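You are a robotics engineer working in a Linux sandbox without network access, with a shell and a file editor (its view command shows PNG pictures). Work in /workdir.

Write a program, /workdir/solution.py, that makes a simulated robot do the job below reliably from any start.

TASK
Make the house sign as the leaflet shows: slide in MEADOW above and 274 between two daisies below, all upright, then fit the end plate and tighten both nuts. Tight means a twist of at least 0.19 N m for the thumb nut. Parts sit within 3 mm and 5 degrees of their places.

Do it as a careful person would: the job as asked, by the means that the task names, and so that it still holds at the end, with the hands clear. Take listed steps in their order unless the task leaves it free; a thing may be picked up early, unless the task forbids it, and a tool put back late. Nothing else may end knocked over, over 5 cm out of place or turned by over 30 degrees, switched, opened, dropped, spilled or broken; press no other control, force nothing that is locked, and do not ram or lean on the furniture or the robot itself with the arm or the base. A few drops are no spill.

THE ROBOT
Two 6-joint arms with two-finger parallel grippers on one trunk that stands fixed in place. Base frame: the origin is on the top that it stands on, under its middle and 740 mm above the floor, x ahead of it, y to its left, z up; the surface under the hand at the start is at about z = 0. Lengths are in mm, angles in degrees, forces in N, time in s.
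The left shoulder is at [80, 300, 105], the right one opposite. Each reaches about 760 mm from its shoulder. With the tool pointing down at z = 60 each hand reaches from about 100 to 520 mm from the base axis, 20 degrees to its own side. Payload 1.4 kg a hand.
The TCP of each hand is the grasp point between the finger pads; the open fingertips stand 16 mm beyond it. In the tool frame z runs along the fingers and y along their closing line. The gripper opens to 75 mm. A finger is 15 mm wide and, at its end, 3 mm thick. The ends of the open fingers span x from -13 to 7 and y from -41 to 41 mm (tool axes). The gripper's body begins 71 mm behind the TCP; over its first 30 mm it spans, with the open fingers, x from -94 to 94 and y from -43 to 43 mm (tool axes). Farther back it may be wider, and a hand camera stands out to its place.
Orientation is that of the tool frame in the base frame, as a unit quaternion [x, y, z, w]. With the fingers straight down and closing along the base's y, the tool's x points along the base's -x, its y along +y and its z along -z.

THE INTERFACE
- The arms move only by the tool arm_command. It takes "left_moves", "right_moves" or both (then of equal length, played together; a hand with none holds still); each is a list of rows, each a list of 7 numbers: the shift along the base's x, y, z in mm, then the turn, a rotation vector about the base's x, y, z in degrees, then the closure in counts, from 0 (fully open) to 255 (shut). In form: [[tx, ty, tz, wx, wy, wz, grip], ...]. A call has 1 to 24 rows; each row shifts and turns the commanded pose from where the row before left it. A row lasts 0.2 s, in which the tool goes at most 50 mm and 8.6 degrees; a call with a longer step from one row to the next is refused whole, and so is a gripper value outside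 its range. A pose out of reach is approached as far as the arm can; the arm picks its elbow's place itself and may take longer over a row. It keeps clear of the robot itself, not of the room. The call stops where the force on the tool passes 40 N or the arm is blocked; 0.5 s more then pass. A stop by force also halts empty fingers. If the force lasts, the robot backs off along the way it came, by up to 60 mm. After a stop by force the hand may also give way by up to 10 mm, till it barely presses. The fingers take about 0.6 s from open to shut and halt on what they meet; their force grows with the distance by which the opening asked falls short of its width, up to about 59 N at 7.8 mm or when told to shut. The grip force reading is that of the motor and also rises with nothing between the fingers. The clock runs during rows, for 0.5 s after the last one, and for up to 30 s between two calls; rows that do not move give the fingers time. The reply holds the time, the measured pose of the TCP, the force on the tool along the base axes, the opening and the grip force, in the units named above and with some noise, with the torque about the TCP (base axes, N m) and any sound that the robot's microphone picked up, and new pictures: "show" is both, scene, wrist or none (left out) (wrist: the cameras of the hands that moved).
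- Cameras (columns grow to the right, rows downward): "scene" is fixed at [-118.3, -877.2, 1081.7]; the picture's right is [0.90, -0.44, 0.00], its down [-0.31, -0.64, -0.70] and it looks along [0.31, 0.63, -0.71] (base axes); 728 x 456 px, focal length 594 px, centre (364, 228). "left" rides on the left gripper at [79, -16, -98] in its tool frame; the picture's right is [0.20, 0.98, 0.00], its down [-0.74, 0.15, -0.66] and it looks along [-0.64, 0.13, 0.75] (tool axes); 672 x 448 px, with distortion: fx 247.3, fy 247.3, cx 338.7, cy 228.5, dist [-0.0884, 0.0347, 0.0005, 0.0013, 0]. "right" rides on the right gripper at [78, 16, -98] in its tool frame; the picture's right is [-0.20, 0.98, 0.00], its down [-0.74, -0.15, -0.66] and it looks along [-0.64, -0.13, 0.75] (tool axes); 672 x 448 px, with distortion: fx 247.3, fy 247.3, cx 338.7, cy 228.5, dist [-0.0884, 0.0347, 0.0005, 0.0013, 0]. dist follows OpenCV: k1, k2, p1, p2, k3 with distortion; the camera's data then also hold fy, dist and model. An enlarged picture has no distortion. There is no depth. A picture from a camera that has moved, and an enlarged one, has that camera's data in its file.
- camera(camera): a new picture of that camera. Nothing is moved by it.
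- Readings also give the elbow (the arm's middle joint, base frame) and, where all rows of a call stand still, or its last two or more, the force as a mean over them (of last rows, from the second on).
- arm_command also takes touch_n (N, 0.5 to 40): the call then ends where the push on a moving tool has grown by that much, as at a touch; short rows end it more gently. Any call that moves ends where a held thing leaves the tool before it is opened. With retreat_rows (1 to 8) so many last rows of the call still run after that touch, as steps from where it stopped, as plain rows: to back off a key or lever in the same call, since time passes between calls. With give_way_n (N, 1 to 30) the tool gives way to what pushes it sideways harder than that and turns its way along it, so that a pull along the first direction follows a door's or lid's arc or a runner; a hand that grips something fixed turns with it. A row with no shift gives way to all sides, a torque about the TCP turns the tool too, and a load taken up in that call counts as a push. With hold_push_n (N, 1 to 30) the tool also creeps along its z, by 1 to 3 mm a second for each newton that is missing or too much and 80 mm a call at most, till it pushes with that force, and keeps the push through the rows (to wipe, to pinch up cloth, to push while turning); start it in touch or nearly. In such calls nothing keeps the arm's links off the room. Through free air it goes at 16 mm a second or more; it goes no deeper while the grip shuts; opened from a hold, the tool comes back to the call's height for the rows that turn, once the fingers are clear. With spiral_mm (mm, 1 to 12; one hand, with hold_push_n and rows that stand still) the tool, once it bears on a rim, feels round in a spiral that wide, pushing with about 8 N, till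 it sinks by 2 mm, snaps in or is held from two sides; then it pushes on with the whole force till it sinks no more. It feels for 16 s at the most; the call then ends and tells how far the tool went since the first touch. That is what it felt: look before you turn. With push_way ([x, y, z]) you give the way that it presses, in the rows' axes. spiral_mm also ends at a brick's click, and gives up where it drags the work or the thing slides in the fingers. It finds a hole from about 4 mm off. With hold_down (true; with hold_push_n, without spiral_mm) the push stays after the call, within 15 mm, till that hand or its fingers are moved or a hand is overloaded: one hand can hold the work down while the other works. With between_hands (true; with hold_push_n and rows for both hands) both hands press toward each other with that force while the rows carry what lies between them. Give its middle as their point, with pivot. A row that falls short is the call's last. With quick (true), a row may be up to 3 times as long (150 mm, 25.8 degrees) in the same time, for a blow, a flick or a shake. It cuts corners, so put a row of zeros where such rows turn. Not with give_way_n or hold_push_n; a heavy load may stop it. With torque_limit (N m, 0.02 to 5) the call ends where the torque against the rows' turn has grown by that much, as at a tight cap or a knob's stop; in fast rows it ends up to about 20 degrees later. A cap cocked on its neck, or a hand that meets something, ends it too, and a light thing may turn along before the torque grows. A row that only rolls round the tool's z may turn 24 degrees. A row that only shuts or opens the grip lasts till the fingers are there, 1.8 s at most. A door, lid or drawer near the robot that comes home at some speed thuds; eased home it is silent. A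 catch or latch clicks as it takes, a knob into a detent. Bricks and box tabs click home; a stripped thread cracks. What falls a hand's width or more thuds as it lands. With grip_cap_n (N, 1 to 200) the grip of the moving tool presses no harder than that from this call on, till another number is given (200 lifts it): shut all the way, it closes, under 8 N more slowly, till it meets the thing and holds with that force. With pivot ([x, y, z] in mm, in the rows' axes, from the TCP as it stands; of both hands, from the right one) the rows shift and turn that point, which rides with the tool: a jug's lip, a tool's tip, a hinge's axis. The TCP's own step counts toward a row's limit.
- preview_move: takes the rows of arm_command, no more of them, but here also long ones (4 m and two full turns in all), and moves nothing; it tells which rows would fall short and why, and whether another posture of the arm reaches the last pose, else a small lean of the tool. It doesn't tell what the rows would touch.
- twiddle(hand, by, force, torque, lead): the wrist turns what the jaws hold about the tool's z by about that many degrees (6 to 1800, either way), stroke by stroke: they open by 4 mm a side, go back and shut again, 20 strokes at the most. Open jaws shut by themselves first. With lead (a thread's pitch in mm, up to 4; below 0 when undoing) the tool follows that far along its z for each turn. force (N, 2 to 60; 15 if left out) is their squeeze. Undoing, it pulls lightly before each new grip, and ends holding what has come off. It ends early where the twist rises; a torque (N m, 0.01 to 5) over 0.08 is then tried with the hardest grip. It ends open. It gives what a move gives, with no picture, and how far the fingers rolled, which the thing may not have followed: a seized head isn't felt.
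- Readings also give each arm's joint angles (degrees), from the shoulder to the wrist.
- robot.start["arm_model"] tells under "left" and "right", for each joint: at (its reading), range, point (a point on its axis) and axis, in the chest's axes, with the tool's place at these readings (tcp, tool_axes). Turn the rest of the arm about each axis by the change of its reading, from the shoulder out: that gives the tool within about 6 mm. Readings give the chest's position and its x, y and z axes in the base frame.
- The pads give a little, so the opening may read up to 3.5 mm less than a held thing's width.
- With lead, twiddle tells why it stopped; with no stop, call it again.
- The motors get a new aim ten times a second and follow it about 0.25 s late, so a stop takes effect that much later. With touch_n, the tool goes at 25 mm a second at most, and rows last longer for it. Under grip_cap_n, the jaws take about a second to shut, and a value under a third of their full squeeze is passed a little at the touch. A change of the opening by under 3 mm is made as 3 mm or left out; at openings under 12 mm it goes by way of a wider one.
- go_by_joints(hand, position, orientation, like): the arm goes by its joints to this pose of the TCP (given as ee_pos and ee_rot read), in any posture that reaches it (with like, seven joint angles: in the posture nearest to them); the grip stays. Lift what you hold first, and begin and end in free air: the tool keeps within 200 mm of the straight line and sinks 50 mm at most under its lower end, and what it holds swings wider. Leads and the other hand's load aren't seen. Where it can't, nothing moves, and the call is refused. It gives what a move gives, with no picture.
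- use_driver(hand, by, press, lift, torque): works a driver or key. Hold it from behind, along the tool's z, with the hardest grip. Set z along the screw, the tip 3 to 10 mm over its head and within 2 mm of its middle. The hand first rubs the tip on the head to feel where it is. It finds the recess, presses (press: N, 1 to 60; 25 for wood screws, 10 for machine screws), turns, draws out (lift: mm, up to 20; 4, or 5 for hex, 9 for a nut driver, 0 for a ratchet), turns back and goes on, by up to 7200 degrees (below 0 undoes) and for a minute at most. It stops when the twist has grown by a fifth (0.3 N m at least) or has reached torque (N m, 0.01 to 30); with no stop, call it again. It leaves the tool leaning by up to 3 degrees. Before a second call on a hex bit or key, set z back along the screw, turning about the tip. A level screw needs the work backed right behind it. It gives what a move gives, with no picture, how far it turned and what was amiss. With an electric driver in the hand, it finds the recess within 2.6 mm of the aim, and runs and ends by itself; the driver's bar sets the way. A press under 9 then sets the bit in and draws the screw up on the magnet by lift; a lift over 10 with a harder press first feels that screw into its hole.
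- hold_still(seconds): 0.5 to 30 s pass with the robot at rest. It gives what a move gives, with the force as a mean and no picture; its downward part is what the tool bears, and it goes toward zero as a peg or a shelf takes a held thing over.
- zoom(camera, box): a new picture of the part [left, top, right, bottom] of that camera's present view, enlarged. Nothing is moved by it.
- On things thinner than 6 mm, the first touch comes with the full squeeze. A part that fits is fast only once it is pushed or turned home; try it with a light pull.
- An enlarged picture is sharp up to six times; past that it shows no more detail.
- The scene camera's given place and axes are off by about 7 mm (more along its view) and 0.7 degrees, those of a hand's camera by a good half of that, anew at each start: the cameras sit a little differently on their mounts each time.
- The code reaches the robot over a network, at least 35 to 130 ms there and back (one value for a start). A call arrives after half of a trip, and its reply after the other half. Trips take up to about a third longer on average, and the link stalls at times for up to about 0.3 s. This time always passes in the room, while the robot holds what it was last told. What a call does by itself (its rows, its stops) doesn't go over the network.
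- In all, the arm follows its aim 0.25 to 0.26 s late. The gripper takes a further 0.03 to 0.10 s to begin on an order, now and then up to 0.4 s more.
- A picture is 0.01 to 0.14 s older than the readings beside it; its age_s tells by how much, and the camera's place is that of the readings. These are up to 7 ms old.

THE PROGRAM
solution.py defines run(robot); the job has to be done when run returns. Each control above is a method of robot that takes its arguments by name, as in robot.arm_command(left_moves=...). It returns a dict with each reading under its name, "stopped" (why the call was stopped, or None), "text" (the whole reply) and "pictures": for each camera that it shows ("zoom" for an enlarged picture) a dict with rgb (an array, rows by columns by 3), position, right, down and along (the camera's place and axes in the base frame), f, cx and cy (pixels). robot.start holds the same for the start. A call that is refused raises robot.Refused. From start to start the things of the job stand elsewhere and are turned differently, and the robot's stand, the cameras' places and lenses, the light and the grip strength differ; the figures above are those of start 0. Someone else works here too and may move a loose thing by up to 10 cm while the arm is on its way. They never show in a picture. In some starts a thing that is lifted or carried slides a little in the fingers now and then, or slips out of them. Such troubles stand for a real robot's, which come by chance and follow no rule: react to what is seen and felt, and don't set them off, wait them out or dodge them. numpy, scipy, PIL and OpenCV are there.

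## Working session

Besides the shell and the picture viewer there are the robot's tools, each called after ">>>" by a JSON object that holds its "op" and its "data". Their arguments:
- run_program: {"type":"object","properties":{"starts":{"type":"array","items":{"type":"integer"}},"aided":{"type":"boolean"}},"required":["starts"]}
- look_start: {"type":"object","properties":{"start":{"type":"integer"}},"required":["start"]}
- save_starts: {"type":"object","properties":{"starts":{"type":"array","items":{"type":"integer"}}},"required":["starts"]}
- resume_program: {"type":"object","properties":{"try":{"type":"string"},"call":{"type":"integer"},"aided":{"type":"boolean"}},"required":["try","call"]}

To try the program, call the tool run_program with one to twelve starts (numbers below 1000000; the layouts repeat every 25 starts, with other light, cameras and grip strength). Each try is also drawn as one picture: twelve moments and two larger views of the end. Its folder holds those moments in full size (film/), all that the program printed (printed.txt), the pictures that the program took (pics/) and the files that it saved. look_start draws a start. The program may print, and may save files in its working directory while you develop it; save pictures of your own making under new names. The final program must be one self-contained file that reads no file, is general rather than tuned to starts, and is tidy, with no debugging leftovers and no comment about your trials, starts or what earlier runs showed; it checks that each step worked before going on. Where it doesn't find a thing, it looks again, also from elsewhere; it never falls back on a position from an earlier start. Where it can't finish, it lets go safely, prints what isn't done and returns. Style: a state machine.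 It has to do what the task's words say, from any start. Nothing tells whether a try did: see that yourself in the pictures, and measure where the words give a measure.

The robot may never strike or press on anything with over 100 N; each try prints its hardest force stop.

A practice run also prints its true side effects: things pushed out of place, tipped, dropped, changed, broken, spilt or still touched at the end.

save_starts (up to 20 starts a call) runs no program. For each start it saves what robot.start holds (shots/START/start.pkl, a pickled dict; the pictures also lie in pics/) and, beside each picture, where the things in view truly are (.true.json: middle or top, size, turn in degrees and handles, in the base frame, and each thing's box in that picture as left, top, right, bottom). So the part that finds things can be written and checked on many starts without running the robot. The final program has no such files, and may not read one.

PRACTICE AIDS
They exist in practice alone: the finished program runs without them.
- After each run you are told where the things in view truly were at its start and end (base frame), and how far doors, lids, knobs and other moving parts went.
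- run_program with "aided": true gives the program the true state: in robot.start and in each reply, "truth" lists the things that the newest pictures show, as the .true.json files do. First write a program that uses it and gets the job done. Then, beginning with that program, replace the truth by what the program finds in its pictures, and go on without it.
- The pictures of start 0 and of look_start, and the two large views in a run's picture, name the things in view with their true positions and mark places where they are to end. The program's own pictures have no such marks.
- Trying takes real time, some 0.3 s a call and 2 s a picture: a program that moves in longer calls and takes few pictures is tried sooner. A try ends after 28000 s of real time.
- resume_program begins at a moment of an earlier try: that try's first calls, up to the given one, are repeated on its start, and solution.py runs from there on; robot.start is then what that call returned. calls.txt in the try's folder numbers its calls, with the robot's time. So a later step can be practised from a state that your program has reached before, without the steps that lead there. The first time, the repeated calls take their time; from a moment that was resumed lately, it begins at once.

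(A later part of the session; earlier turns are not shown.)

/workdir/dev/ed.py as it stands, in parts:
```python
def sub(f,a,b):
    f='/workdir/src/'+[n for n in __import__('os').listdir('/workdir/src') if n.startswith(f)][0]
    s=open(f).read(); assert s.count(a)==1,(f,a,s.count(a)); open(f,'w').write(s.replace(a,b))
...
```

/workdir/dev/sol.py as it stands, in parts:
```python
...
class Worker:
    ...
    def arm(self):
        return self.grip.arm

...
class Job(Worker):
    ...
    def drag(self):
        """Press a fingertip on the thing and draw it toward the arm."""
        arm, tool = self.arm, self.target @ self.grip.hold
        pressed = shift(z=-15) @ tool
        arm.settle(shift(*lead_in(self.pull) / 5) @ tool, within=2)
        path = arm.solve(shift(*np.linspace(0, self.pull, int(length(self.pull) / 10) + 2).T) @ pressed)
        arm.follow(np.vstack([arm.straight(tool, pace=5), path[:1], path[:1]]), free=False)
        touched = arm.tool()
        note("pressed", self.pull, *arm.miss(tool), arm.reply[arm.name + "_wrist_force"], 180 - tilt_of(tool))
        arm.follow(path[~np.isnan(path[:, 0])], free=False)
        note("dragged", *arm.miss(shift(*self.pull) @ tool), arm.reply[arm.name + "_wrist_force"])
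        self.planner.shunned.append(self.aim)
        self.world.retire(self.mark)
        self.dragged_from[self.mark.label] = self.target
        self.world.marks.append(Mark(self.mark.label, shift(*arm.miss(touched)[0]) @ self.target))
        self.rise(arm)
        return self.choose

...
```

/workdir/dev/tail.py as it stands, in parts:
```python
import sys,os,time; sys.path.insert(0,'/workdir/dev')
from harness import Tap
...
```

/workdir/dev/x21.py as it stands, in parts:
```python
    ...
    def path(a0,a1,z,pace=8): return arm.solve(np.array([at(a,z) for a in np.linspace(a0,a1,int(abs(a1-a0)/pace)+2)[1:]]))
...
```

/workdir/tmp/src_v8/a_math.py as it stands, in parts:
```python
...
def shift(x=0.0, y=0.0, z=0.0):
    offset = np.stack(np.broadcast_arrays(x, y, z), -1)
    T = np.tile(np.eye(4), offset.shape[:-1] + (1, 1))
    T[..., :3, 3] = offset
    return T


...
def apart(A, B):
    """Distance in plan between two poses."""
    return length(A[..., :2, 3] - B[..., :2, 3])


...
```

```bash
cd /workdir; cat src/g_plan.py
```

```text
# ---------------------------------------------------------------- planning

TRAVEL = 54.0
LEANS = (-30, -15, 0, 15, 30, 41)
REGRASP, MOST_HAZARD = 3.0, 22.0
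PAD, NO_LOAD = np.array([0, 0, 12.0]), np.zeros((0, 3))
NUT_GAP, NUT_TIPS, ARC_STEP = 39.0, RAIL_TOP + PLATE_THICK + 4, 7.5
HAND_BULK = np.vstack([grid((-94, -55, -15, 14), (-43, 0, 43), (-71,)), grid((-94, -44, 6), (-43, 43), (-110,)),
                       grid((55, 97), (-32, 32), (-80, -118)), grid((-84, -4), (-40, 40), (-165, -225))])

LINK_BULK = {2: grid((-28,), (-33, 33), (100, 170, 245)), 3: np.vstack([grid((-36, 36), (-36, 36), (0, 74)), (-88, 0, 76)])}

# The robot keeps balls (middle, radius) on a moving arm out of capsules (two ends, radius) around the rest of it.
FINGER_BALLS = np.array([(-2, 0, 8, 2), (2, 8, -30, 1), (-31, 3, -25, 6), (-81, 14, -62, 9), (-7, 12, -62, 11)])
PALM_BALLS = np.array([(-79, 23, -75, 13), (-39, 6, -86, 29), (-5, 33, -75, 2)])
CAMERA_BALLS = np.array([(89, -17, -113, 6), (86, -28, -109, 1), (37, -12, -108, 2), (-46, 0, -142, 24)])
LINK_BALLS = {2: np.array([(-60, 0, 130, 29)]), 3: np.array([(-59, 0, 76, 31), (21, 0, 53, 25), (-7, 0, 10, 44)])}
MAST = ((-11, 0, 6, 5, 0, 26, 58), (-5, 0, 33, -1, 0, 81, 41), (3, 0, 84, -117, 0, 426, 27))
FOOT = ((-1, 92, -62, -1, -92, -62, 32), (21, 84, -61, 21, -84, -61, 31))
LIMBS = {0: (15, 23, -4, 15, -23, -4, 43), 1: (9, 0, -5, -16, 0, 262, 46), 2: (-55, 0, 0, -60, 0, 260, 60),
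         6: (-20, 0, -200, 0, 0, -60, 130)}


def hand_points(gap):
    racks = grid((-92,), np.linspace(-1, 1, 5) * (gap / 2 + 22), (-49,))
    return np.vstack([finger_hull(1, gap), finger_hull(-1, gap), racks, HAND_BULK])


def clearance(arm, links, others, gap):
    """Least distance between an arm and the rest of the robot, from the poses of both arms' links."""
    half = np.vstack([FINGER_BALLS + (0, gap / 2, 0, 0), PALM_BALLS])
    groups = {6: np.vstack([half, half * (1, -1, 1, 1), CAMERA_BALLS * (1, arm.side, 1, 1)]), **LINK_BALLS}
    middles = np.concatenate([apply(links[k], balls[:, :3]) for k, balls in groups.items()], -2)
    radii = np.concatenate([balls[:, 3] for balls in groups.values()])

    def distance(T, capsule, count=None):
        start, end = np.split(apply(T, np.reshape(capsule[:6], (2, 3))), 2, -2)
        offsets, axis = middles[..., :count, :] - start, end - start
        along = np.clip(offsets @ np.swapaxes(axis, -1, -2) / length(axis)[..., None] ** 2, 0, 1)
        return (length(offsets - along * axis) - radii[:count]).min(-1) - capsule[6]
    feet = [shift(*np.reshape(chain[0], (-1, 4, 4))[0, :3, 3]) for chain in (links, others)]
    return np.min([distance(np.eye(4), capsule) for capsule in MAST]
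                  + [distance(T, capsule) for T in feet for capsule in FOOT]
                  + [distance(others[k], capsule) for k, capsule in LIMBS.items()]
                  + [distance(links[k], LIMBS[k], len(groups[6])) for k in (0, 1)], 0)


def hover(T):
    """The pose raised so that it can be carried over all the parts."""
    return shift(z=max(TRAVEL - T[2, 3], 28)) @ T


def lead_in(pull):
    """From where a fingertip comes down on a thing that it is to drag: from the side that the pull goes to."""
    return 40 * pull / length(pull)[..., None] + TRAVEL * Z


class Step:
    """One part of the job: where it is laid in the frame, and where it ends."""

    def __init__(self, label, laid, final=None, last=False):
        self.label, self.laid, self.final, self.last = label, laid, laid if final is None else final, last

    def __str__(self):
        return {"plate": "the end plate", "nut": "a thumb nut"}.get(self.label, f"the {self.label} tile")

    def on_track(self, T):
        """Whether a pose in the frame lies on the way from where the thing is laid to where it ends."""
        nearest = np.clip(T[:3, 3], *np.sort([self.laid[:3, 3], self.final[:3, 3]], 0))
        turned = wrap(yaw_of(T), SYMMETRY.get(self.label, 360))
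        return (np.abs(T[:3, 3] - nearest) < (9, 5, 6)).all() and abs(turned) < 8 and tilt_of(T) < 9


def leaflet_steps():
    steps = []
    for y, row in ((CHANNEL_Y, "MEADOW"), (-CHANNEL_Y, ("daisy", "2", "7", "4", "daisy"))):
        for k, label in enumerate(row):
            final = shift(WIDTHS[label] * (k + 0.5) - CHANNEL_END, y, FLOOR)
            steps.append(Step(label, shift(CHANNEL_END + 4.7 + WIDTHS[label] / 2, y, FLOOR), final, k == len(row) - 1))
    steps.append(Step("plate", shift(STUD_X, 0, RAIL_TOP)))
    return steps + [Step("nut", shift(STUD_X, y, STUD_TOP), shift(STUD_X, y, RAIL_TOP + PLATE_THICK))
                    for y in (STUD_Y, -STUD_Y)]


class Grip:
    """A way for one arm to hold a thing: `hold` is the tool's pose in the thing's frame.

    The steepest lean is for reaching far; it takes the thing by its near end."""

    def __init__(self, arm, label, side, lean):
        self.arm, self.label, self.lean, self.steep, self.tries = arm, label, lean, lean > 30, 0
        across = side % 180 == 90
        sizes = {"nut": (2 * NUT_RADIUS, 0), "plate": (14, 50)}.get(label) or (WIDTHS[label], TILE_LENGTH)
        self.width, extent = sizes if across or label == "nut" else sizes[::-1]
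        self.gap = min(self.width + 16, OPEN)
        off_centre = self.steep * max(extent / 2 - 13, 0)
        self.hold = turn(2, side) @ shift(-off_centre) @ upright(0, lean) @ shift(*-PAD)
        self.level = {"nut": 4.5, "plate": PLATE_THICK + 2.5}.get(label, 2.0)
        self.hold[2, 3] += self.level - self.tips()
        self.fits_frame = (across or label == "nut") and -15 <= lean <= 30
        self.cost = 0.6 * (lean / 30) ** 2 + 0.5 * (lean < -15)

    def tips(self):
        """Height of the fingertips over the thing's underside."""
        return apply(self.hold, finger_hull(1, self.width))[:, 2].min()

    def holds(self):
        """Whether the shut fingers stand as far apart as the thing is wide."""
        return -5 < self.arm.gap - self.width < 2


class Pusher(Grip):
    """The shut fingers behind a tile: `hold` is the tool's pose from the foot of the tile's rear edge."""

    def __init__(self, arm, side, lean):
        super().__init__(arm, "M", side, lean)
        self.width = self.gap = 0
        sections = np.vstack([finger_hull(1, 0), finger_hull(-1, 0)]).reshape(2, -1, 4, 3)
        ends = apply(self.hold, np.linspace(sections[:, 0], sections[:, 1], 17).reshape(-1, 3))
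        low = ends[ends[:, 2] < TILE_THICK - 1]
        front = low[low[:, 0] < low[:, 0].min() + 0.5].mean(0)
        self.hold = shift(-front[0], -front[1], 1) @ self.hold
        overhang = front[0] - ends[ends[:, 2] < TILE_THICK + 7, 0].min()
        self.fits_frame = overhang < 6
        self.cost += 0.2 * overhang + 0.6 * (side % 180 != 90)


def grips(arms, label):
    sides = {"nut": range(0, 360, 30), "plate": (90, 270)}.get(label, range(0, 360, 90))
    return [Grip(arm, label, side, lean) for arm in arms for side in sides for lean in LEANS]


class Planner:
    """Chooses grips, places to put a thing down for a new grip, views, and ways through the air."""

    def __init__(self, world):
        self.world, self.shunned, self.parks = world, [], {}

    def hazard(self, arm, q, gap, load=NO_LOAD):
        """How badly the arm crowds the room and the robot itself, both as the motors read it and as it truly is."""
        other = next(other for other in self.world.arms if other is not arm)
        links, park, room = arm.links(q), self.parks.get(other, other.q), self.world.room
        free = np.minimum(clearance(arm, arm.chain(q), other.chain(park), gap), clearance(arm, links, other.links(park), gap) + 10)
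        cost = (np.clip(12 - free, 0, None) / 3) ** 2
        if room:
            hand = apply(links[-1], np.vstack([hand_points(gap), load]))
            limbs = [apply(links[k], bulk) for k, bulk in LINK_BULK.items()]
            cost += 0.3 * room.intrusion(hand) + (room.collision(np.concatenate([hand, *limbs], -2)) / 18) ** 2
        return cost

    def effort(self, arm, tools, gap, lift=TRAVEL, caution=1):
        """How awkward it is to work at tool poses and `lift` mm over them; infinite out of reach."""
        q = arm.solve(np.stack([tools, shift(z=lift) @ tools]))
        slack = np.minimum(q - JOINT_LOW, JOINT_HIGH - q).min(0)
        cost = 2 * (np.clip(1 - slack / (10, 10, 12, 4, 10, 12), 0, None) ** 2).sum(-1) + 0.3 * (q[0, ..., 5] / 116) ** 2
        folded, stretched = np.clip(-10 - q[..., 1].min(0), 0, None), np.clip(42 - q[..., 2].min(0), 0, None)
        cost = np.array(cost + 0.05 * folded + (stretched / 6) ** 2)
        reached = ~np.isnan(cost)
        if reached.any():
            hazard = self.hazard(arm, q[:, reached], gap).max(0)
            cost[reached] += np.where(hazard < MOST_HAZARD, caution * hazard, np.inf)
        for who, T in self.shunned:
            alike = (apart(tools, T) < 45) & (np.abs(tools - T)[..., :3, :3].max((-1, -2)) < 0.2)
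            cost += 4 * alike * (who is arm)
        return np.where(np.isnan(cost), np.inf, cost)

    def crowding(self, tools, gap, mark):
        """How deep the hand would reach into the other things, with a margin that grows away from the fingertips."""
        hand, depth = hand_points(gap), np.zeros(np.shape(tools)[:-2])
        hand = hand[apply(tools, hand)[..., 2].reshape(-1, len(hand)).min(0) < STUD_TOP]
        margins = (4 + 0.2 * (TIP - hand[:, 2]))[:, None, None] * (1, 1, 0)
        for other in self.world.marks:
            near = inside(other, tools, 130)
            if other is not mark and near.any():
                local, boxes = apply(inv(other.pose) @ tools[near], hand)[..., None, :], SHAPES[other.label].boxes
                within = np.minimum(local - boxes[:, 0] + 99 * Z, boxes[:, 1] - local) + margins
                depth[near] += within.min(-1).max((-1, -2), initial=0)
        return depth

    # -- taking and laying

    def spots(self, label, own):
        """Poses on the bare table where a thing can be put down with room for the fingers."""
        half, others = SHAPES[label].half, (mark for mark in self.world.marks if mark is not own)
        leeway = distance_to(np.any([~self.world.room.bare, *(footprint(m.pose, SHAPES[m.label].half) for m in others)], 0))
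        spine = grid((0,), np.linspace(-1, 1, 5) * (half[1] - half[0]), (0,))
        places, kept = shift(*grid(np.arange(100, 700, 25), np.arange(-700, 701, 25)).T), []
        for yaw in np.arange(0, SYMMETRY.get(label, 360), 30):
            free = (leeway[cells(apply(places @ turn(2, yaw), spine))] > 1.4 * half[0] + 24).all(1)
            while free.any():
                kept.append(places[free.argmax()] @ turn(2, yaw))
                free &= apart(places, kept[-1]) > 60
        return np.reshape(kept, (-1, 4, 4))

    def at_frame(self, grip, places):
        """Effort of working with a grip at poses in the frame; over a nut the hand should be upright, its camera on the frame's side."""
        tools = places @ grip.hold
        cost = self.effort(grip.arm, self.world.frame.pose @ tools, min(grip.gap, grip.width + 12), TRAVEL - FLOOR) + grip.cost
        if grip.label == "nut":
            cost += (length((tools @ shift(-60))[..., :2, 3] - (100, 0)) / 80) ** 2 + abs(grip.lean) / 4
        return cost if grip.fits_frame else cost + np.inf

    def laying(self, step, grip):
        """Effort of laying the thing in the frame with a grip, and the best pose for it there."""
        turns = {"nut": np.arange(0, 360, 30), "plate": (0, 180)}.get(step.label, (0,))
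        places = step.laid @ turn(2, np.array(turns))
        cost = self.at_frame(grip, places)
        return cost.min(), places[cost.argmin()]

    def relays(self, step, choices, direct, own):
        """Places for a new grip, the effort that remains from each, and that which remains with each grip."""
        spots = self.spots(step.label, own)
        table = self.taking(choices, spots, own) + [[2 * grip.steep] for grip in choices]
        onward = direct
        for _ in range(3):
            rest = REGRASP + (table + onward[:, None]).min(0)
            onward = np.minimum(direct, (table + rest).min(1, initial=np.inf))
        return spots, rest, onward

    def taking(self, choices, places, own, lift=TRAVEL):
        """Effort of taking a thing at places with each of some grips; `own` is its mark."""
        return np.array([self.effort(grip.arm, places @ grip.hold, grip.gap, lift) + grip.cost
                         + 0.8 * self.crowding(places @ grip.hold, grip.gap, own) for grip in choices])

    def choose_grip(self, step, mark):
        """The best grip on a thing where it lies, and the whole effort of the step with it."""
        choices = grips(self.world.arms, step.label)
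        for grip in choices:
            grip.gap -= 6 * isinstance(mark, Perch)
        taking = self.taking(choices, mark.pose, mark, hover(mark.pose)[2, 3] - mark.pose[2, 3])
        onward = np.array([self.laying(step, grip)[0] for grip in choices])
        if (taking + onward).min() > taking.min() + onward.min() + REGRASP:
            onward = self.relays(step, choices, onward, mark)[2]
        return choices[(taking + onward).argmin()], (taking + onward).min()

    def choose_place(self, step, grip):
        """Where to take a held thing: (True, pose in the frame) or (False, pose on the table)."""
        choices = grips(self.world.arms, step.label)
        direct = np.array([self.laying(step, choice)[0] for choice in choices])
        cost, place = self.laying(step, grip)
        if cost < direct.min() + REGRASP:
            return True, place
        spots, rest, _ = self.relays(step, choices, direct, None)
        here = self.taking([grip], spots, None)[0] + apart(spots, grip.arm.tool()) / 600
        total = here + np.minimum(rest, 1000)
        if not np.isfinite(min(cost, total.min(initial=np.inf))):
            raise Setback(f"there is no place to take {step} to")
        return (True, place) if cost <= total.min(initial=np.inf) else (False, spots[total.argmin()])

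    def touching(self, mark, arm, gap):
        """The least effort of setting a fingertip on a thing's top and the grip for it, by a random search that narrows."""
        shape, hand, chance = SHAPES[mark.label], hand_points(gap), np.random.default_rng(0)
        draws = chance.uniform(-1, 1, (16000, 5))
        for spread in 0.3 * 0.8 ** np.arange(14):
            headings, leans, rolls = (draws[:, :3] * (180, 25, 120) + (0, 35, 0)).T
            spots, slants = draws[:, 3:] * (shape.half - 8), upright(headings, leans) @ turn(2, rolls)
            tops = np.max([high[2] * (np.abs(spots) < high[:2] + 3).all(1) for _, high in shape.boxes], 0)
            holds = shift(*spots.T, tops) @ slants @ shift(-2, np.sign(slants[:, 2, 1]) * (gap / 2 + 1), -TIP)
            headroom = apply(mark.pose @ holds, hand[hand[:, 2] < -30])[..., 2].min(1)
            cost = self.effort(arm, mark.pose @ holds, gap, 10, 4) + self.crowding(mark.pose @ holds, gap, mark) + leans / 30
            cost += length(spots - (12 - shape.half.min()) * turn(2, headings)[:, :2, 0]) / 15 + gap / 40
            cost += np.where(headroom > 0, np.clip(22 - headroom, 0, None) / 3, np.inf)
            steps = np.linspace(0, spread, 25)[:, None, None] * chance.normal(size=(25, 20, 5))
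            draws = np.clip(draws[cost.argsort()[:20]] + steps, -1, 1).reshape(-1, 5)
        grip = Grip(arm, mark.label, 0, 0)
        grip.hold, grip.gap = holds[cost.argmin()], gap
        note("touch", arm.name, gap, cost.min(), *(v[cost.argmin()] for v in (wrap(headings + yaw_of(mark.pose)), leans, rolls, spots, headroom)))
        return cost.min(), grip

    def choose_drag(self, mark):
        """For a thing too far off or too cramped to grip well: a fingertip on its top, and a pull that frees it."""
        arms, shape, choices = self.world.arms, SHAPES[mark.label], grips(self.world.arms, mark.label)
        taking = self.taking(choices, mark.pose, mark).min()
        if taking < 5:
            return None
        cost, grip = min((self.touching(mark, arm, gap) for arm in arms for gap in (0, OPEN)), key=lambda plan: plan[0])
        if not cost < taking:
            return None
        fingers = (mark.pose @ grip.hold)[:2, 2]
        bearings, spans = grid(range(-105, 106, 7), range(40, 221, 20)).T
        pulls = -spans[:, None] * turn(2, np.degrees(np.arctan2(*fingers[::-1])) + bearings)[:, :3, 0]
        trails = shift(*np.moveaxis(np.linspace(0, pulls, 9)[1:], -1, 0)) @ mark.pose
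        cost = np.minimum(self.taking(choices, trails[-1], mark).min(0), 12 + apart(trails[-1], shift(*grip.arm.base)) / 50)
        cost += spans / 120 + (bearings / 100) ** 2 + self.effort(grip.arm, trails @ grip.hold, grip.gap, 10, 4).max(0)
        cost += self.crowding(shift(z=-8) @ trails @ grip.hold, grip.gap, mark).max(0)
        for share in (0.3, 1):
            cost += self.effort(grip.arm, shift(*share * lead_in(pulls).T) @ mark.pose @ grip.hold, grip.gap, 0) / 2
        cost += 3 * self.world.room.intrusion(apply(trails, shape.hull(8))).max(0)
        for other in self.world.marks:
            met = inside(other, trails, length(shape.half)) & (other is not mark)
            cost += 6 * (met.mean(0) + met[-1])
        return (grip, pulls[cost.argmin()]) if np.isfinite(cost.min()) else None

    def toppling(self, T):
        """An arm, and the poses of its shut fingers before and after they push over a nut that stands on its rim."""
        yaws, leans = grid(range(0, 360, 30), (0, 15, 30)).T
        tools = T @ shift([[-20], [14]], 0, NUT_HEIGHT + 4) @ upright(yaws, leans) @ shift(-2, 0, -TIP)
        costs = np.array([self.effort(arm, tools, 0).max(0) for arm in self.world.arms])
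        costs += self.crowding(tools, 0, None).max(0) + leans / 15
        which, best = np.unravel_index(costs.argmin(), costs.shape)
        return self.world.arms[which], *tools[:, best]

    # -- working on a thing in the frame

    def handler(self, label, *places):
        """The grip for looking at a thing at poses in the frame, and for pushing or turning it there."""
        arms, foot = self.world.arms, self.world.frame.pose @ shift(*places[0][:2, 3])
        arcs = {arm: len(self.arc(arm, foot)) if label == "nut" else 99 for arm in arms}
        pushers = (Pusher(arm, side, lean) for arm in arms for side in range(0, 360, 30) for lean in (-15, 0, 15, 30))

        def cost(grip):
            change = np.abs(grip.arm.solve(self.world.frame.pose @ places[0] @ grip.hold) - grip.arm.q).max()
            return self.at_frame(grip, np.array(places)).max() + np.nan_to_num(change) / 150 + 120 / (arcs[grip.arm] + 1)
        return min((grip for grip in (pushers if label in WIDTHS else grips(arms, label)) if grip.fits_frame), key=cost)

    def arc(self, arm, foot):
        """A long clockwise run of tool poses with the fingers around the nut on a stud; they lean if that gains room."""
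        choices = [Grip(arm, "nut", 0, lean) for lean in (0, 15, 30, -15)]
        holds = np.array([shift(z=NUT_TIPS - grip.level) @ grip.hold for grip in choices])
        tools = shift(*foot[:3, 3]) @ turn(2, -np.arange(0, 720, ARC_STEP)) @ holds[:, None]
        cost = self.effort(arm, tools, NUT_GAP, 0) + self.world.room.intrusion(apply(tools, hand_points(NUT_GAP)))
        runs = [(row, list(run)) for row, free in enumerate(cost < cost.min() + 2)
                for good, run in itertools.groupby(range(len(free)), key=free.item) if good]
        row, run = max(runs, key=lambda entry: min(len(entry[1]), 14) + len(entry[1]) / 50 - 2 * entry[0], default=(0, []))
        return tools[row, run]

    # -- searching and travelling

    def vantages(self, near):
        """Arms, tool poses and the places they look at: a given place from several sides, then all the table."""
        room, places = self.world.room, grid(np.arange(60, 850, 140), np.arange(-840, 841, 140))
        places = places[(distance_to(room.table) < 30)[cells(places)] & (room.afar[cells(places)] < 150)]
        places = sorted(places, key=lambda place: length(place - near))
        yaws, leans, distances = grid(range(0, 360, 30), (0, 20, 40), (110, 220)).T
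        used = collections.defaultdict(float)
        for place in [near] * 2 + places[:6] + [near] + places[6:] + places:
            tools = shift(*place) @ upright(yaws, leans) @ shift(18, 0, -distances)
            efforts = np.array([self.effort(arm, tools, OPEN, 0) for arm in self.world.arms])
            costs = np.where(efforts < 3.5, efforts + leans / 40 + distances / 25 + used[tuple(place)], np.inf)
            which, best = np.unravel_index(costs.argmin(), costs.shape)
            used[tuple(place)] += 3 * (np.abs(wrap(yaws - yaws[best])) < 80)
            if np.isfinite(costs.min()):
                yield self.world.arms[which], tools[best], place

    def routes(self, arm, ends):
        """Postures to pass between two others: none, drawn in toward the arm's foot, swung aside, or raised."""
        tools, outward = arm.tool(ends), turn(2, ends[:, 0])[:, :3, 0]
        radii = ((tools[:, :3, 3] - arm.base) * outward).sum(1)
        yield []
        for radius in (360, 280, 200):
            yield arm.solve(shift(*(outward * (radius - radii)[:, None]).T) @ tools)
        for swung in (ends + (swing, 0, 0, 0, 0, 0) for swing in (-15, 15, -30, 30)):
            yield from (swung[:1], swung[1:], swung)
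        yield arm.solve(shift(z=120) @ tools)

    def way(self, arm, goal, gap, load):
        """A path to a posture that keeps the arm and its load off the table and away from tall things."""
        points, ends = np.vstack([hand_points(gap), load]), np.array([arm.q, goal])
        low = min(apply(arm.tool(ends), points)[..., 2].min(), TRAVEL)
        best = np.inf, None, None
        for route in self.routes(arm, ends):
            path = arm.sweep([q for q in route if not np.isnan(q).any()] + [goal])
            trace = arm.tool(path)
            raised = arm.solve(shift(z=np.clip(low - apply(trace, points)[..., 2].min(1), 0, None)) @ trace)
            path = np.where(np.isnan(raised), path, raised)
            risk = self.hazard(arm, path, gap, load)
            risk += np.clip(low - 6 - apply(arm.tool(path), points)[..., 2].min(1), 0, None)
            best = min(best, (risk.sum() + 0.08 * len(path), risk.max(), path), key=lambda entry: entry[0])
            if risk.sum() < 0.5:
                break
        if best[1] > self.hazard(arm, ends, gap, load).max() + 20:
            raise Blocked(f"the {arm.name} arm has no free way")
        return best[2]
```

```bash
cd /workdir; cat src/h_work.py; cat src/b_arm.py
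```

```text
# ---------------------------------------------------------------- moves and measurements that the states share

LOOKOUT = np.array([0, 5, 78, 86, 0, 0.0])
HAND_BOXES = ([0, 0, 360, 240], [312, 0, 672, 240])
LOOSE, HELD, LAID = range(3)


def lookout(arm, azimuth, roll=0):
    """A high posture; its azimuth and roll count away from the other arm."""
    return LOOKOUT + arm.side * np.array([azimuth, 0, 0, 0, 0, roll])


class Worker:
    """The robot at one step of the job, whose thing lies LOOSE, is HELD, or has been LAID in the frame.

    `seen` is the frame's pose as the working arm last saw it, and `rest` the laid thing's pose in the frame."""

    def __init__(self, robot):
        self.robot, self.world = robot, World(robot)
        self.planner = Planner(self.world)
        self.steps, self.done, self.stage = leaflet_steps(), [], LOOSE
        self.grip = self.aim = self.seen = self.rest = None
        self.misses = 0

    @property
    def step(self):
        return self.steps[0]

    @property
    def arm(self):
        return self.grip.arm

    def load(self, arm, margin=0):
        """Corners of what an arm holds, in its tool frame."""
        holds = self.stage == HELD and arm is self.arm
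        return apply(inv(self.grip.hold), SHAPES[self.grip.label].hull(margin)) if holds else NO_LOAD

    def lose(self, T):
        """The step's thing has to be sought, first around a pose."""
        self.stage, self.world.last_seen[self.step.label] = LOOSE, T

    def under_lips(self, T):
        """How far the front corners of the step's thing at a pose reach under the lips; far below 0 where they can't."""
        local = inv(self.world.frame.pose) @ T
        hull = apply(local, SHAPES[self.step.label].hull())
        front = hull[hull[:, 0].argsort()[:4]]
        in_line = apart(local, shift(0, self.step.laid[1, 3])) < 160 and abs(local[1, 3] - self.step.laid[1, 3]) < 8
        return CHANNEL_END - front[:, 0] - 1000 * (self.step.label not in WIDTHS or not in_line or front[:, 2].max() > LIP_TOP + 2)

    # -- moving

    def go(self, arm, posture, gap=None):
        """Through the air to a posture; fingers that are to narrow do so first, those that are to open last."""
        arm.regain_step()
        gap = arm.gap if gap is None else gap
        if np.abs(posture - arm.q).max() > 1.5:
            if gap < arm.gap - 3:
                arm.want_gap(gap)
            arm.follow(self.planner.way(arm, posture, min(gap, arm.gap), self.load(arm)))
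            arm.regain_step()
        if abs(gap - arm.gap) > 4 and not len(self.load(arm)):
            arm.set_gap(gap)

    def travel(self, arm, tool, gap=None):
        """Park the other arm and take this one to a pose in free air."""
        self.aim = None
        for other in self.world.arms:
            if other is not arm:
                self.go(other, self.planner.parks[other])
        self.aim, posture = (arm, tool), arm.solve(tool)
        if np.isnan(posture).any():
            raise Blocked(f"a pose is beyond the {arm.name} arm's reach")
        self.go(arm, posture, gap)

    def rise(self, arm):
        """Straight up, until the fingertips and their load are clear of all the parts."""
        tool = arm.tool()
        lift = TRAVEL - apply(tool, np.vstack([hand_points(arm.gap), self.load(arm)]))[:, 2].min()
        path = arm.solve(shift(z=np.linspace(0, lift, 6)[1:]) @ tool)
        if lift > 3 and not np.isnan(path).all():
            arm.follow(path[~np.isnan(path[:, 0])], free=False)

    def lower(self, tool, pace):
        """Straight down to a pose, unless something is in the way; the height that is left."""
        arm = self.arm
        for height in np.arange(0, max(arm.miss(tool)[0][2] - 4, 1), 18)[::-1]:
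            arm.follow(arm.straight(shift(z=height) @ tool, pace), free=False)
            if arm.miss(tool)[0][2] > height + 5:
                break
        note("lowered", *arm.miss(tool), arm.reply[arm.name + "_wrist_force"])
        return arm.miss(tool)[0][2]

    def pinch(self):
        self.arm.set_gap(0)
        note("gap", self.arm.gap, self.grip.width)
        if not self.grip.holds():
            raise Setback(f"the fingers missed {self.step}")

    def release(self, stage, by=9):
        self.arm.set_gap(self.grip.width + by)
        self.stage = stage
        self.rise(self.arm)

    def thread_on(self, place):
        """Lower the held thing from a pose on the studs' tips until it has slid onto them, feeling round if it catches."""
        arm, tool = self.arm, place @ self.grip.hold
        arm.settle(shift(z=3) @ tool, within=0.6)
        note("over", *arm.miss(shift(z=3) @ tool))
        for radius in (0, 2, 3.5):
            if radius:
                angles = np.radians(np.linspace(0, 720, 23))
                reach, sway = radius * np.sin(angles / 4) ** 0.3, 8 if self.grip.label == "nut" else 1.2
                path = arm.solve(place @ shift(reach * np.cos(angles), reach * np.sin(angles), -4)
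                                 @ turn(2, sway * np.sin(1.5 * angles)) @ self.grip.hold)
                arm.follow(np.vstack([arm.q, path[~np.isnan(path[:, 0])]]), free=False)
            if self.lower(shift(z=-8) @ tool, pace=2) < 5:
                return
        raise Setback(f"{self.step} does not go onto the studs")

    # -- looking

    def clear_air(self, arm, posture):
        return not self.world.room or self.planner.hazard(arm, posture, OPEN) < 3.5

    def scan(self, arm, bearings):
        """Whole and enlarged views from lookouts at some azimuths and rolls, as far as the air is clear."""
        wide, close = [], []
        for posture in (lookout(arm, *bearing) for bearing in bearings):
            if not self.clear_air(arm, posture):
                break
            self.go(arm, posture, OPEN)
            views = [self.world.look(arm, part).without([apply(arm.tool(), self.load(arm, 5))]) for part in (None, *HAND_BOXES)]
            wide, close = wide + views[:1], close + views[1:]
        self.go(arm, self.planner.parks[arm])
        return wide, close

    def close_up(self, T, margin):
        """An enlarged view of the step's thing at a pose, or at several."""
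        return self.world.close_up(self.arm, apply(T, SHAPES[self.step.label].hull(margin)).reshape(-1, 3))

    def measure_hold(self):
        """Find how the thing now sits in the fingers; the view of it and of what lies below, or None."""
        grip, arm = self.grip, self.arm
        view = self.close_up(arm.tool() @ inv(grip.hold), 30 if grip.label == "nut" else 15)
        fit = fit_held(view, grip.label, grip.hold, arm.mount)
        note("hold", view, [fit], fit and untwist(grip.hold @ arm.mount @ fit.in_camera))
        if fit:
            grip.hold = inv(arm.mount @ fit.in_camera)
            grip.fits_frame &= -0.5 < grip.tips() < grip.level + 4.5 and abs(tilt_of(grip.hold) - 180 + abs(grip.lean)) < 12
            return view

    def measure_frame(self, T):
        """Look at the frame's open end, leaving out the step's thing at the pose T and the nuts that are on."""
        world, frame = self.world, self.world.frame
        view = world.close_up(self.arm, apply(frame.pose, corners(box(40, 170, -90, 90, 0, 45))))
        others = [frame.pose @ step.final for step in self.done if step.label == "nut"]
        view = view.without([apply(place, SHAPES[self.step.label].hull(3)) for place in [T, *others]])
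        fit = fit_slab(view, frame.label, inv(view.camera) @ frame.pose, STEADY, thorough=True)
        note("frame", view, [fit], fit and untwist(inv(frame.pose @ shift(131)) @ fit.pose @ shift(131)))
        if not fit or not frame.matches(fit.pose, 8):
            world.retire(frame)
        if not fit:
            raise Blocked("the frame is not seen where it was")
        self.seen = fit.pose
        world.record(fit, 8)
        world.calibrate(1)

    def line_up(self):
        """Measure the held thing and the frame below it from one pose; the view of the thing."""
        view = self.measure_hold()
        self.grip.tries += 1
        if not view or not self.grip.fits_frame:
            self.grip.fits_frame = False
            raise (Setback if view else Blocked)(f"{self.step} does not sit well in the hand")
        self.measure_frame(self.arm.tool() @ inv(self.grip.hold))
        return view

    def inspect(self, spread, *work):
        """Measure how the thing lies in the frame, with a hand that can also get to the poses `work`."""
        label = self.step.label
        self.grip = self.planner.handler(label, levelled(self.rest), *work)
        self.travel(self.arm, hover(self.world.frame.pose @ levelled(self.rest)) @ self.grip.hold, self.grip.gap)
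        self.measure_frame(self.world.frame.pose @ self.rest)
        view = self.close_up(self.seen @ np.array([self.rest, self.step.laid]), 15)
        if spread is IN_CHANNEL:
            view = view.without(apply(self.seen, corners(box(-106, 106, a - 1, b + 1, LIP_TOP - 3.5, LIP_TOP))) for a, b in LIPS)
            fit = fit_in_channel(view, label, self.seen @ self.rest)
        else:
            spreads = (spread, LYING_FLAT) if spread is ON_STUDS else (spread,)
            fits = filter(None, (fit_known(view, label, self.seen @ self.rest, each) for each in spreads))
            fit = max(fits, key=lambda fit: fit.share, default=None)
        note("inspect", view, [fit], fit and untwist(inv(self.seen) @ fit.pose), self.arm.name, self.grip.lean)
        if not fit:
            self.misses += 1
            if self.misses % 2 == 0:
                self.lose(self.seen @ self.rest)
            raise Blocked(f"{self.step} is not seen in the frame")
        self.rest, self.misses = inv(self.seen) @ fit.pose, 0


# ---------------------------------------------------------------- arms

# Joints: azimuth, shoulder, elbow, wrist pitch, wrist yaw, roll.
JOINT_AXES = (2, 1, 1, 1, 0, 2)
JOINT_OFFSETS = ((20, 0, 0), (0, 0, 264), (-60, 0, 245), (0, 0, 74.1), (0, 0, 0))
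TCP_OFFSET = np.array([44, 0, 166.2])
JOINT_LOW = np.array([-125, -80, 26, -86, -80, -116.0])
JOINT_HIGH = np.array([125, 112, 172, 86.5, 80, 116.0])
JOINT_MIDDLE = np.array([0, 25, 80, 70, 0, 0.0])
LINK_MASSES = ((1, (0, 0, 132), 1.4), (2, (-55, 0, 125), 1.0), (3, (0, 0, 50), 0.45),
               (4, (0, 0, 10), 0.4), (5, (10, 0, 70), 0.8))
FRICTION = np.array([0.17, 0.35, 0.42, 0.27, 0.2, 0.2])
OPEN, TIP = 75.0, 16.0


class Arm:
    """One arm: its kinematics, what is learnt about its errors, and its moves.

    Joint vectors q are always as the motors read them. `error` holds, for each joint, a zero
    offset, a gain and a flex under gravity, and then small twists of the tool and of the foot.
    """

    ERROR_MEAN = np.r_[[0] * 6, [0] * 6, 0, 0, 0, 1.0, 0.3, 0.3, [0] * 6, 0, 0, 0, 0, -0.7, 0]
    ERROR_SPREAD = np.r_[0.6, 1.2, 1.5, 2.5, 2, 2.5, 0.4, 1.2, 1, 1.5, 1.5, 0.3, 0.01, 0.3, 0.5, 1, 1, 0.5,
                         1.2, 1.2, 1.2, 0.3, 0.3, 0.3, 12, 3, 2, 0.3, 0.5, 0.01]

    def __init__(self, robot, name):
        self.robot, self.name = robot, name
        model = robot.start["arm_model"][name]
        self.side = 1 if name == "left" else -1
        self.axis_sign = np.sign(model["axis"][0][2])
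        self.base = np.round(np.add(robot.start["chest position"], [*model["point"][0][:2], 0]))
        self.error = self.ERROR_MEAN.copy()
        self.mount = nominal_mount(self.side)
        self.drag = np.c_[np.zeros(6), FRICTION, np.zeros((6, 2))]
        self.drag_cov = np.tile(np.diag([0.35, 0.09, 0.08, 0.02]) ** 2, (6, 1, 1))
        self.closure = 0
        self.read(robot.start)
        self.command, self.in_step = self.chain(self.q)[-1], False

    # -- kinematics

    def chain(self, q):
        """Poses of the six links and of the TCP."""
        links = [shift(*self.base) @ turn(2, q[..., 0])]
        for j, offset in enumerate(JOINT_OFFSETS, 1):
            links.append(links[-1] @ shift(*offset) @ turn(JOINT_AXES[j], q[..., j]))
        return links + [links[-1] @ shift(*TCP_OFFSET)]

    def angles(self, T):
        """Joint angles of the ideal arm for TCP poses; NaN where they are out of reach."""
        wrist = T[..., :3, 3] - T[..., :3, :3] @ TCP_OFFSET - self.base
        azimuth = np.degrees(np.arctan2(wrist[..., 1], wrist[..., 0]))
        local = turn(2, -azimuth) @ T
        yaw = -np.degrees(np.arcsin(np.clip(local[..., 1, 2], -1, 1)))
        pitch = np.arctan2(local[..., 0, 2], local[..., 2, 2])
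        out = length(wrist[..., :2]) - JOINT_OFFSETS[0][0] - JOINT_OFFSETS[3][2] * np.sin(pitch)
        up = wrist[..., 2] - JOINT_OFFSETS[3][2] * np.cos(pitch)
        upper, fore = length(np.array(JOINT_OFFSETS[1:3]))
        cosine = (out ** 2 + up ** 2 - upper ** 2 - fore ** 2) / (2 * upper * fore)
        bend = np.arccos(np.where(np.abs(cosine) <= 1, cosine, np.nan))
        shoulder = np.degrees(np.arctan2(out, up) - np.arctan2(fore * np.sin(bend), upper + fore * cosine))
        elbow = np.degrees(bend + np.arctan2(-JOINT_OFFSETS[2][0], JOINT_OFFSETS[2][2]))
        pitch = np.degrees(pitch)
        roll = yaw_of(turn(0, -yaw) @ turn(1, -pitch) @ local)
        return np.stack([azimuth, shoulder, elbow, wrap(pitch - shoulder - elbow), yaw, roll], -1)

    def gravity(self, q):
        """Torque of gravity on each joint, N m."""
        links, torque = self.chain(q), np.zeros(np.shape(q))
        for link, centre, mass in LINK_MASSES:
            point = links[link][..., :3, :3] @ centre + links[link][..., :3, 3]
            for j in range(1, link + 1):
                axis, lever = links[j][..., :3, JOINT_AXES[j]], point - links[j][..., :3, 3]
                torque[..., j] += (axis[..., 1] * lever[..., 0] - axis[..., 0] * lever[..., 1]) * mass * 9.81e-3
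        return torque

    def error_terms(self, q):
        return np.stack([np.ones(np.shape(q)), np.radians(q - JOINT_MIDDLE), self.gravity(q)], -2)

    def deviation(self, q):
        return (self.error_terms(q) * self.error[:18].reshape(3, 6)).sum(-2)

    def footing(self):
        return shift(*self.base) @ twist(self.error[24:]) @ shift(*-self.base)

    def links(self, q):
        """True poses of the six links and of the TCP."""
        footing = self.footing()
        return [footing @ link for link in self.chain(q + self.deviation(q))]

    def tool(self, q=None):
        """True pose of the TCP."""
        q = self.q if q is None else q
        return self.footing() @ self.chain(q + self.deviation(q))[-1] @ twist(self.error[18:24])

    def solve(self, T):
        """Joint readings at which the TCP truly has the pose T; NaN beyond the joints' limits."""
        ideal = self.angles(inv(self.footing()) @ T @ inv(twist(self.error[18:24])))
        q = ideal - self.deviation(ideal - self.deviation(ideal))
        return np.where(((q >= JOINT_LOW) & (q <= JOINT_HIGH)).all(-1, keepdims=True), q, np.nan)

    # -- readings

    def read(self, reply):
        """Take the joint angles from a reply, refined by the finer reading of the TCP's place."""
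        r, s = reply[self.name + "_joint angles"], self.axis_sign
        q = np.array([s * r[0], r[1], r[3], r[4], s * (r[5] - 90), s * r[6]])
        places = self.chain(q + np.r_[np.zeros((1, 6)), 0.01 * np.eye(6)])[-1][:, :3, 3]
        J = (places[1:] - places[0]).T / 0.01
        self.q = q + J.T @ np.linalg.solve(J @ J.T + 3 * np.eye(3), reply[self.name + "_ee_pos"] - places[0])
        self.gap = reply[self.name + "_finger_gap"]
        self.reply = reply

    # -- joint friction: how far the command has to lead a joint

    def drag_terms(self, q, heading):
        torque = self.gravity(q)
        return np.stack([np.ones(np.shape(q)), heading, torque, heading * np.abs(torque)], -1)

    def lead(self, q, heading):
        return (self.drag_terms(q, heading) * self.drag).sum(-1)

    def learn_drag(self, before, heading):
        """Kalman update from a free move that began at `before` and ended along `heading`."""
        travel = self.q - before
        terms, lag = self.drag_terms(self.q, heading), self.angles(self.command) - self.q
        self.drag_cov[:, 0, 0] += 0.025 ** 2 + (0.0012 * length(travel)) ** 2
        self.drag_cov[:, 1, 1] += 0.008 ** 2
        for j in np.flatnonzero(np.abs(heading) == 1):
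            surprise = lag[j] - terms[j] @ self.drag[j]
            if travel[j] * heading[j] > 0.04 or surprise * heading[j] > 0:
                spread = self.drag_cov[j] @ terms[j]
                gain = spread / (terms[j] @ spread + 0.14 ** 2)
                self.drag[j] += gain * np.clip(surprise, -0.6, 0.6)
                self.drag_cov[j] -= np.outer(gain, spread)

    # -- moves

    def rows(self, aims, quick):
        """Rows that lead the commanded pose through joint aims, and the pose each one ends in."""
        rows, ends, T = [], [], self.command
        for a, b in zip([self.angles(T), *aims], aims):
            step = untwist(inv(self.chain(a)[-1]) @ self.chain(b)[-1])
            count = int(max(length(step[:3]) / 46, length(step[3:]) / 8.1) / (3 if quick else 1)) + 1
            for goal in self.chain(np.linspace(a, b, count + 1)[1:])[-1]:
                move = np.round(goal[:3, 3] - T[:3, 3], 1)
                spin = np.round(Rotation.from_matrix(goal[:3, :3] @ T[:3, :3].T).as_rotvec(degrees=True), 1)
                T = pose(Rotation.from_rotvec(spin, degrees=True).as_matrix() @ T[:3, :3], T[:3, 3] + move)
                rows.append([*move.tolist(), *spin.tolist(), self.closure])
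                ends.append(T)
        return rows, ends

    def call(self, rows, **options):
        self.read(self.robot.arm_command(**{self.name + "_moves": rows}, **options))
        why = self.reply["stopped"] or ("a move fell short" if "short" in self.reply["text"] else None)
        if why:
            self.lose_step()
            raise (Resisted if "torque grew" in why else Blocked)(f"the {self.name} arm stopped: {why}")

    def lose_step(self):
        """The commanded pose is no longer known exactly."""
        self.command, self.in_step = self.chain(self.q + self.lead(self.q, np.zeros(6)))[-1], False

    def regain_step(self):
        """In free air, set the commanded pose anew where it is; close to its body the robot may refuse that."""
        if self.in_step:
            return
        position = np.round(self.command[:3, 3], 1)
        orientation = np.round(Rotation.from_matrix(self.command[:3, :3]).as_quat(), 4)
        with contextlib.suppress(self.robot.Refused):
            self.read(self.robot.go_by_joints(hand=self.name, position=position.tolist(), orientation=orientation.tolist()))
            self.command, self.in_step = pose(Rotation.from_quat(orientation).as_matrix(), position), True

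    def follow(self, path, free=True, **options):
        """Move through joint readings, leading each joint by its friction."""
        before = self.q
        steps = np.diff([before, *path], axis=0)
        headings = np.clip(steps * len(path) / 0.15, -1, 1)
        aims = np.clip(path + self.lead(path, headings), JOINT_LOW - 1, JOINT_HIGH + 1)
        rows, ends = self.rows(aims, options.get("quick"))
        for first in range(0, len(rows), 24):
            self.call(rows[first:first + 24], **options)
            self.command = ends[first:first + 24][-1]
        if free and self.in_step:
            self.learn_drag(before, headings[-1] * (np.abs(headings[len(path) // 2:].mean(0)) == 1))

    def sweep(self, postures):
        """Joint-space path through postures, slowing toward its end."""
        path = [self.q]
        for goal in postures:
            trial = self.chain(np.linspace(path[-1], goal, 21))[-1]
            turns = Rotation.from_matrix(np.swapaxes(trial[:-1, :3, :3], 1, 2) @ trial[1:, :3, :3]).magnitude()
            pace = max(length(np.diff(trial[:, :3, 3], axis=0)).max() / 40, np.degrees(turns.max()) / 7.3)
            path += list(np.linspace(path[-1], goal, int(20 * pace) + 2)[1:])
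        return np.array(path[1:-1] + [path[-1] + share * (path[-2] - path[-1]) for share in (0.4, 0.12, 0)])

    def straight(self, goal, pace=12.0):
        """Joint readings along a straight line of the TCP, at most `pace` mm a row."""
        start = self.tool()
        way = untwist(inv(start) @ goal)
        count = max(int(max(length(way[:3]) / pace, length(way[3:]) / 5)) + 1, 3)
        path = self.solve(np.array([start @ twist(way * share) for share in np.arange(1, count + 1) / count]))
        if np.isnan(path[-1]).any():
            raise Blocked(f"a pose is beyond the {self.name} arm's reach")
        return path[~np.isnan(path[:, 0])]

    def miss(self, goal):
        """How far the TCP is from a pose: shift along the base's axes and angle."""
        T = self.tool()
        return T[:3, 3] - goal[:3, 3], length(untwist(inv(goal) @ T)[3:])

    def settle(self, goal, within=0.7, tries=5):
        """Go straight to a pose in free air, correcting until the readings agree."""
        for _ in range(tries):
            offset, angle = self.miss(goal)
            if length(offset) < within and angle < 0.5 * within:
                break
            self.follow(self.straight(goal))

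    def want_gap(self, gap):
        """The fingers go to this opening with the next rows."""
        self.closure = int(round(np.clip(255 * (1 - gap / OPEN), 0, 255)))

    def set_gap(self, gap, **options):
        self.want_gap(gap)
        self.call([[0, 0, 0, 0, 0, 0, self.closure]], **options)


def nominal_mount(side):
    """Pose of a hand camera (x right, y down, z along the view) in its tool frame."""
    return shift(78.7, -16.4 * side, -97.8) @ turn(2, 90 - 11.7 * side) @ turn(0, -41.03)


def upright(yaw, lean=0.0):
    """Tool pointing down, its camera toward -x at yaw 0, the fingers leaning away from the camera."""
    return turn(2, yaw) @ turn(1, 180 - np.asarray(lean))
```

```bash
cd /workdir; grep -n "def apart" -A3 src/a_math.py; cat > tmp/e1.py <<'EOF'
import sys
sys.path.insert(0,'/workdir/dev')
from ed import *
sub('i', '''        pressed = shift(z=-15) @ tool
''', '''        pressed = shift(z=-np.clip(apart(tool, shift(*arm.base)) / 40, 10, 15)) @ tool
''')
sub('i', '''        """Press a fingertip on the thing and draw it toward the arm."""''', '''        """Press a fingertip on the thing and draw it toward the arm; the farther out, the more the arm gives."""''')
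EOF
python tmp/e1.py; echo '{}' > dev/cfg.json; python build.py dev/tail.py; cat build.py; cat dev/chk.sh
```

```text
101:def apart(A, B):
102-    """Distance in plan between two poses."""
103-    return length(A[..., :2, 3] - B[..., :2, 3])
104-
"""build.py [extra.py]  -> solution.py from src/*.py (+ a development tail)"""
import glob,sys,re
text=''.join(open(f).read() for f in sorted(glob.glob('/workdir/src/*.py')))
open('/workdir/dev/sol.py','w').write(text+'\n\ndef note(*words):\n    pass\n')
if not sys.argv[1:]:
    text=''.join(l for l in text.splitlines(True) if not l.lstrip().startswith('note(') and not l.rstrip().endswith('# dev'))
if sys.argv[1:]!=['lib']: open('/workdir/solution.py','w').write(text+''.join('\n\n'+open(f).read() for f in sys.argv[1:]))
for d in /workdir/runs/$1_start*; do echo == $(basename $d) $(grep -c take_again $d/log.txt) again; grep -n "SETBACK\|overview\|^dragged" $d/log.txt | cut -c1-140; awk '/^twist/{gsub(/[\[\],]/,"");if($5>m)m=$5} /^-- advance nut/{printf "twist %s; ",m;m=0} END{print ""}' $d/log.txt; done
```

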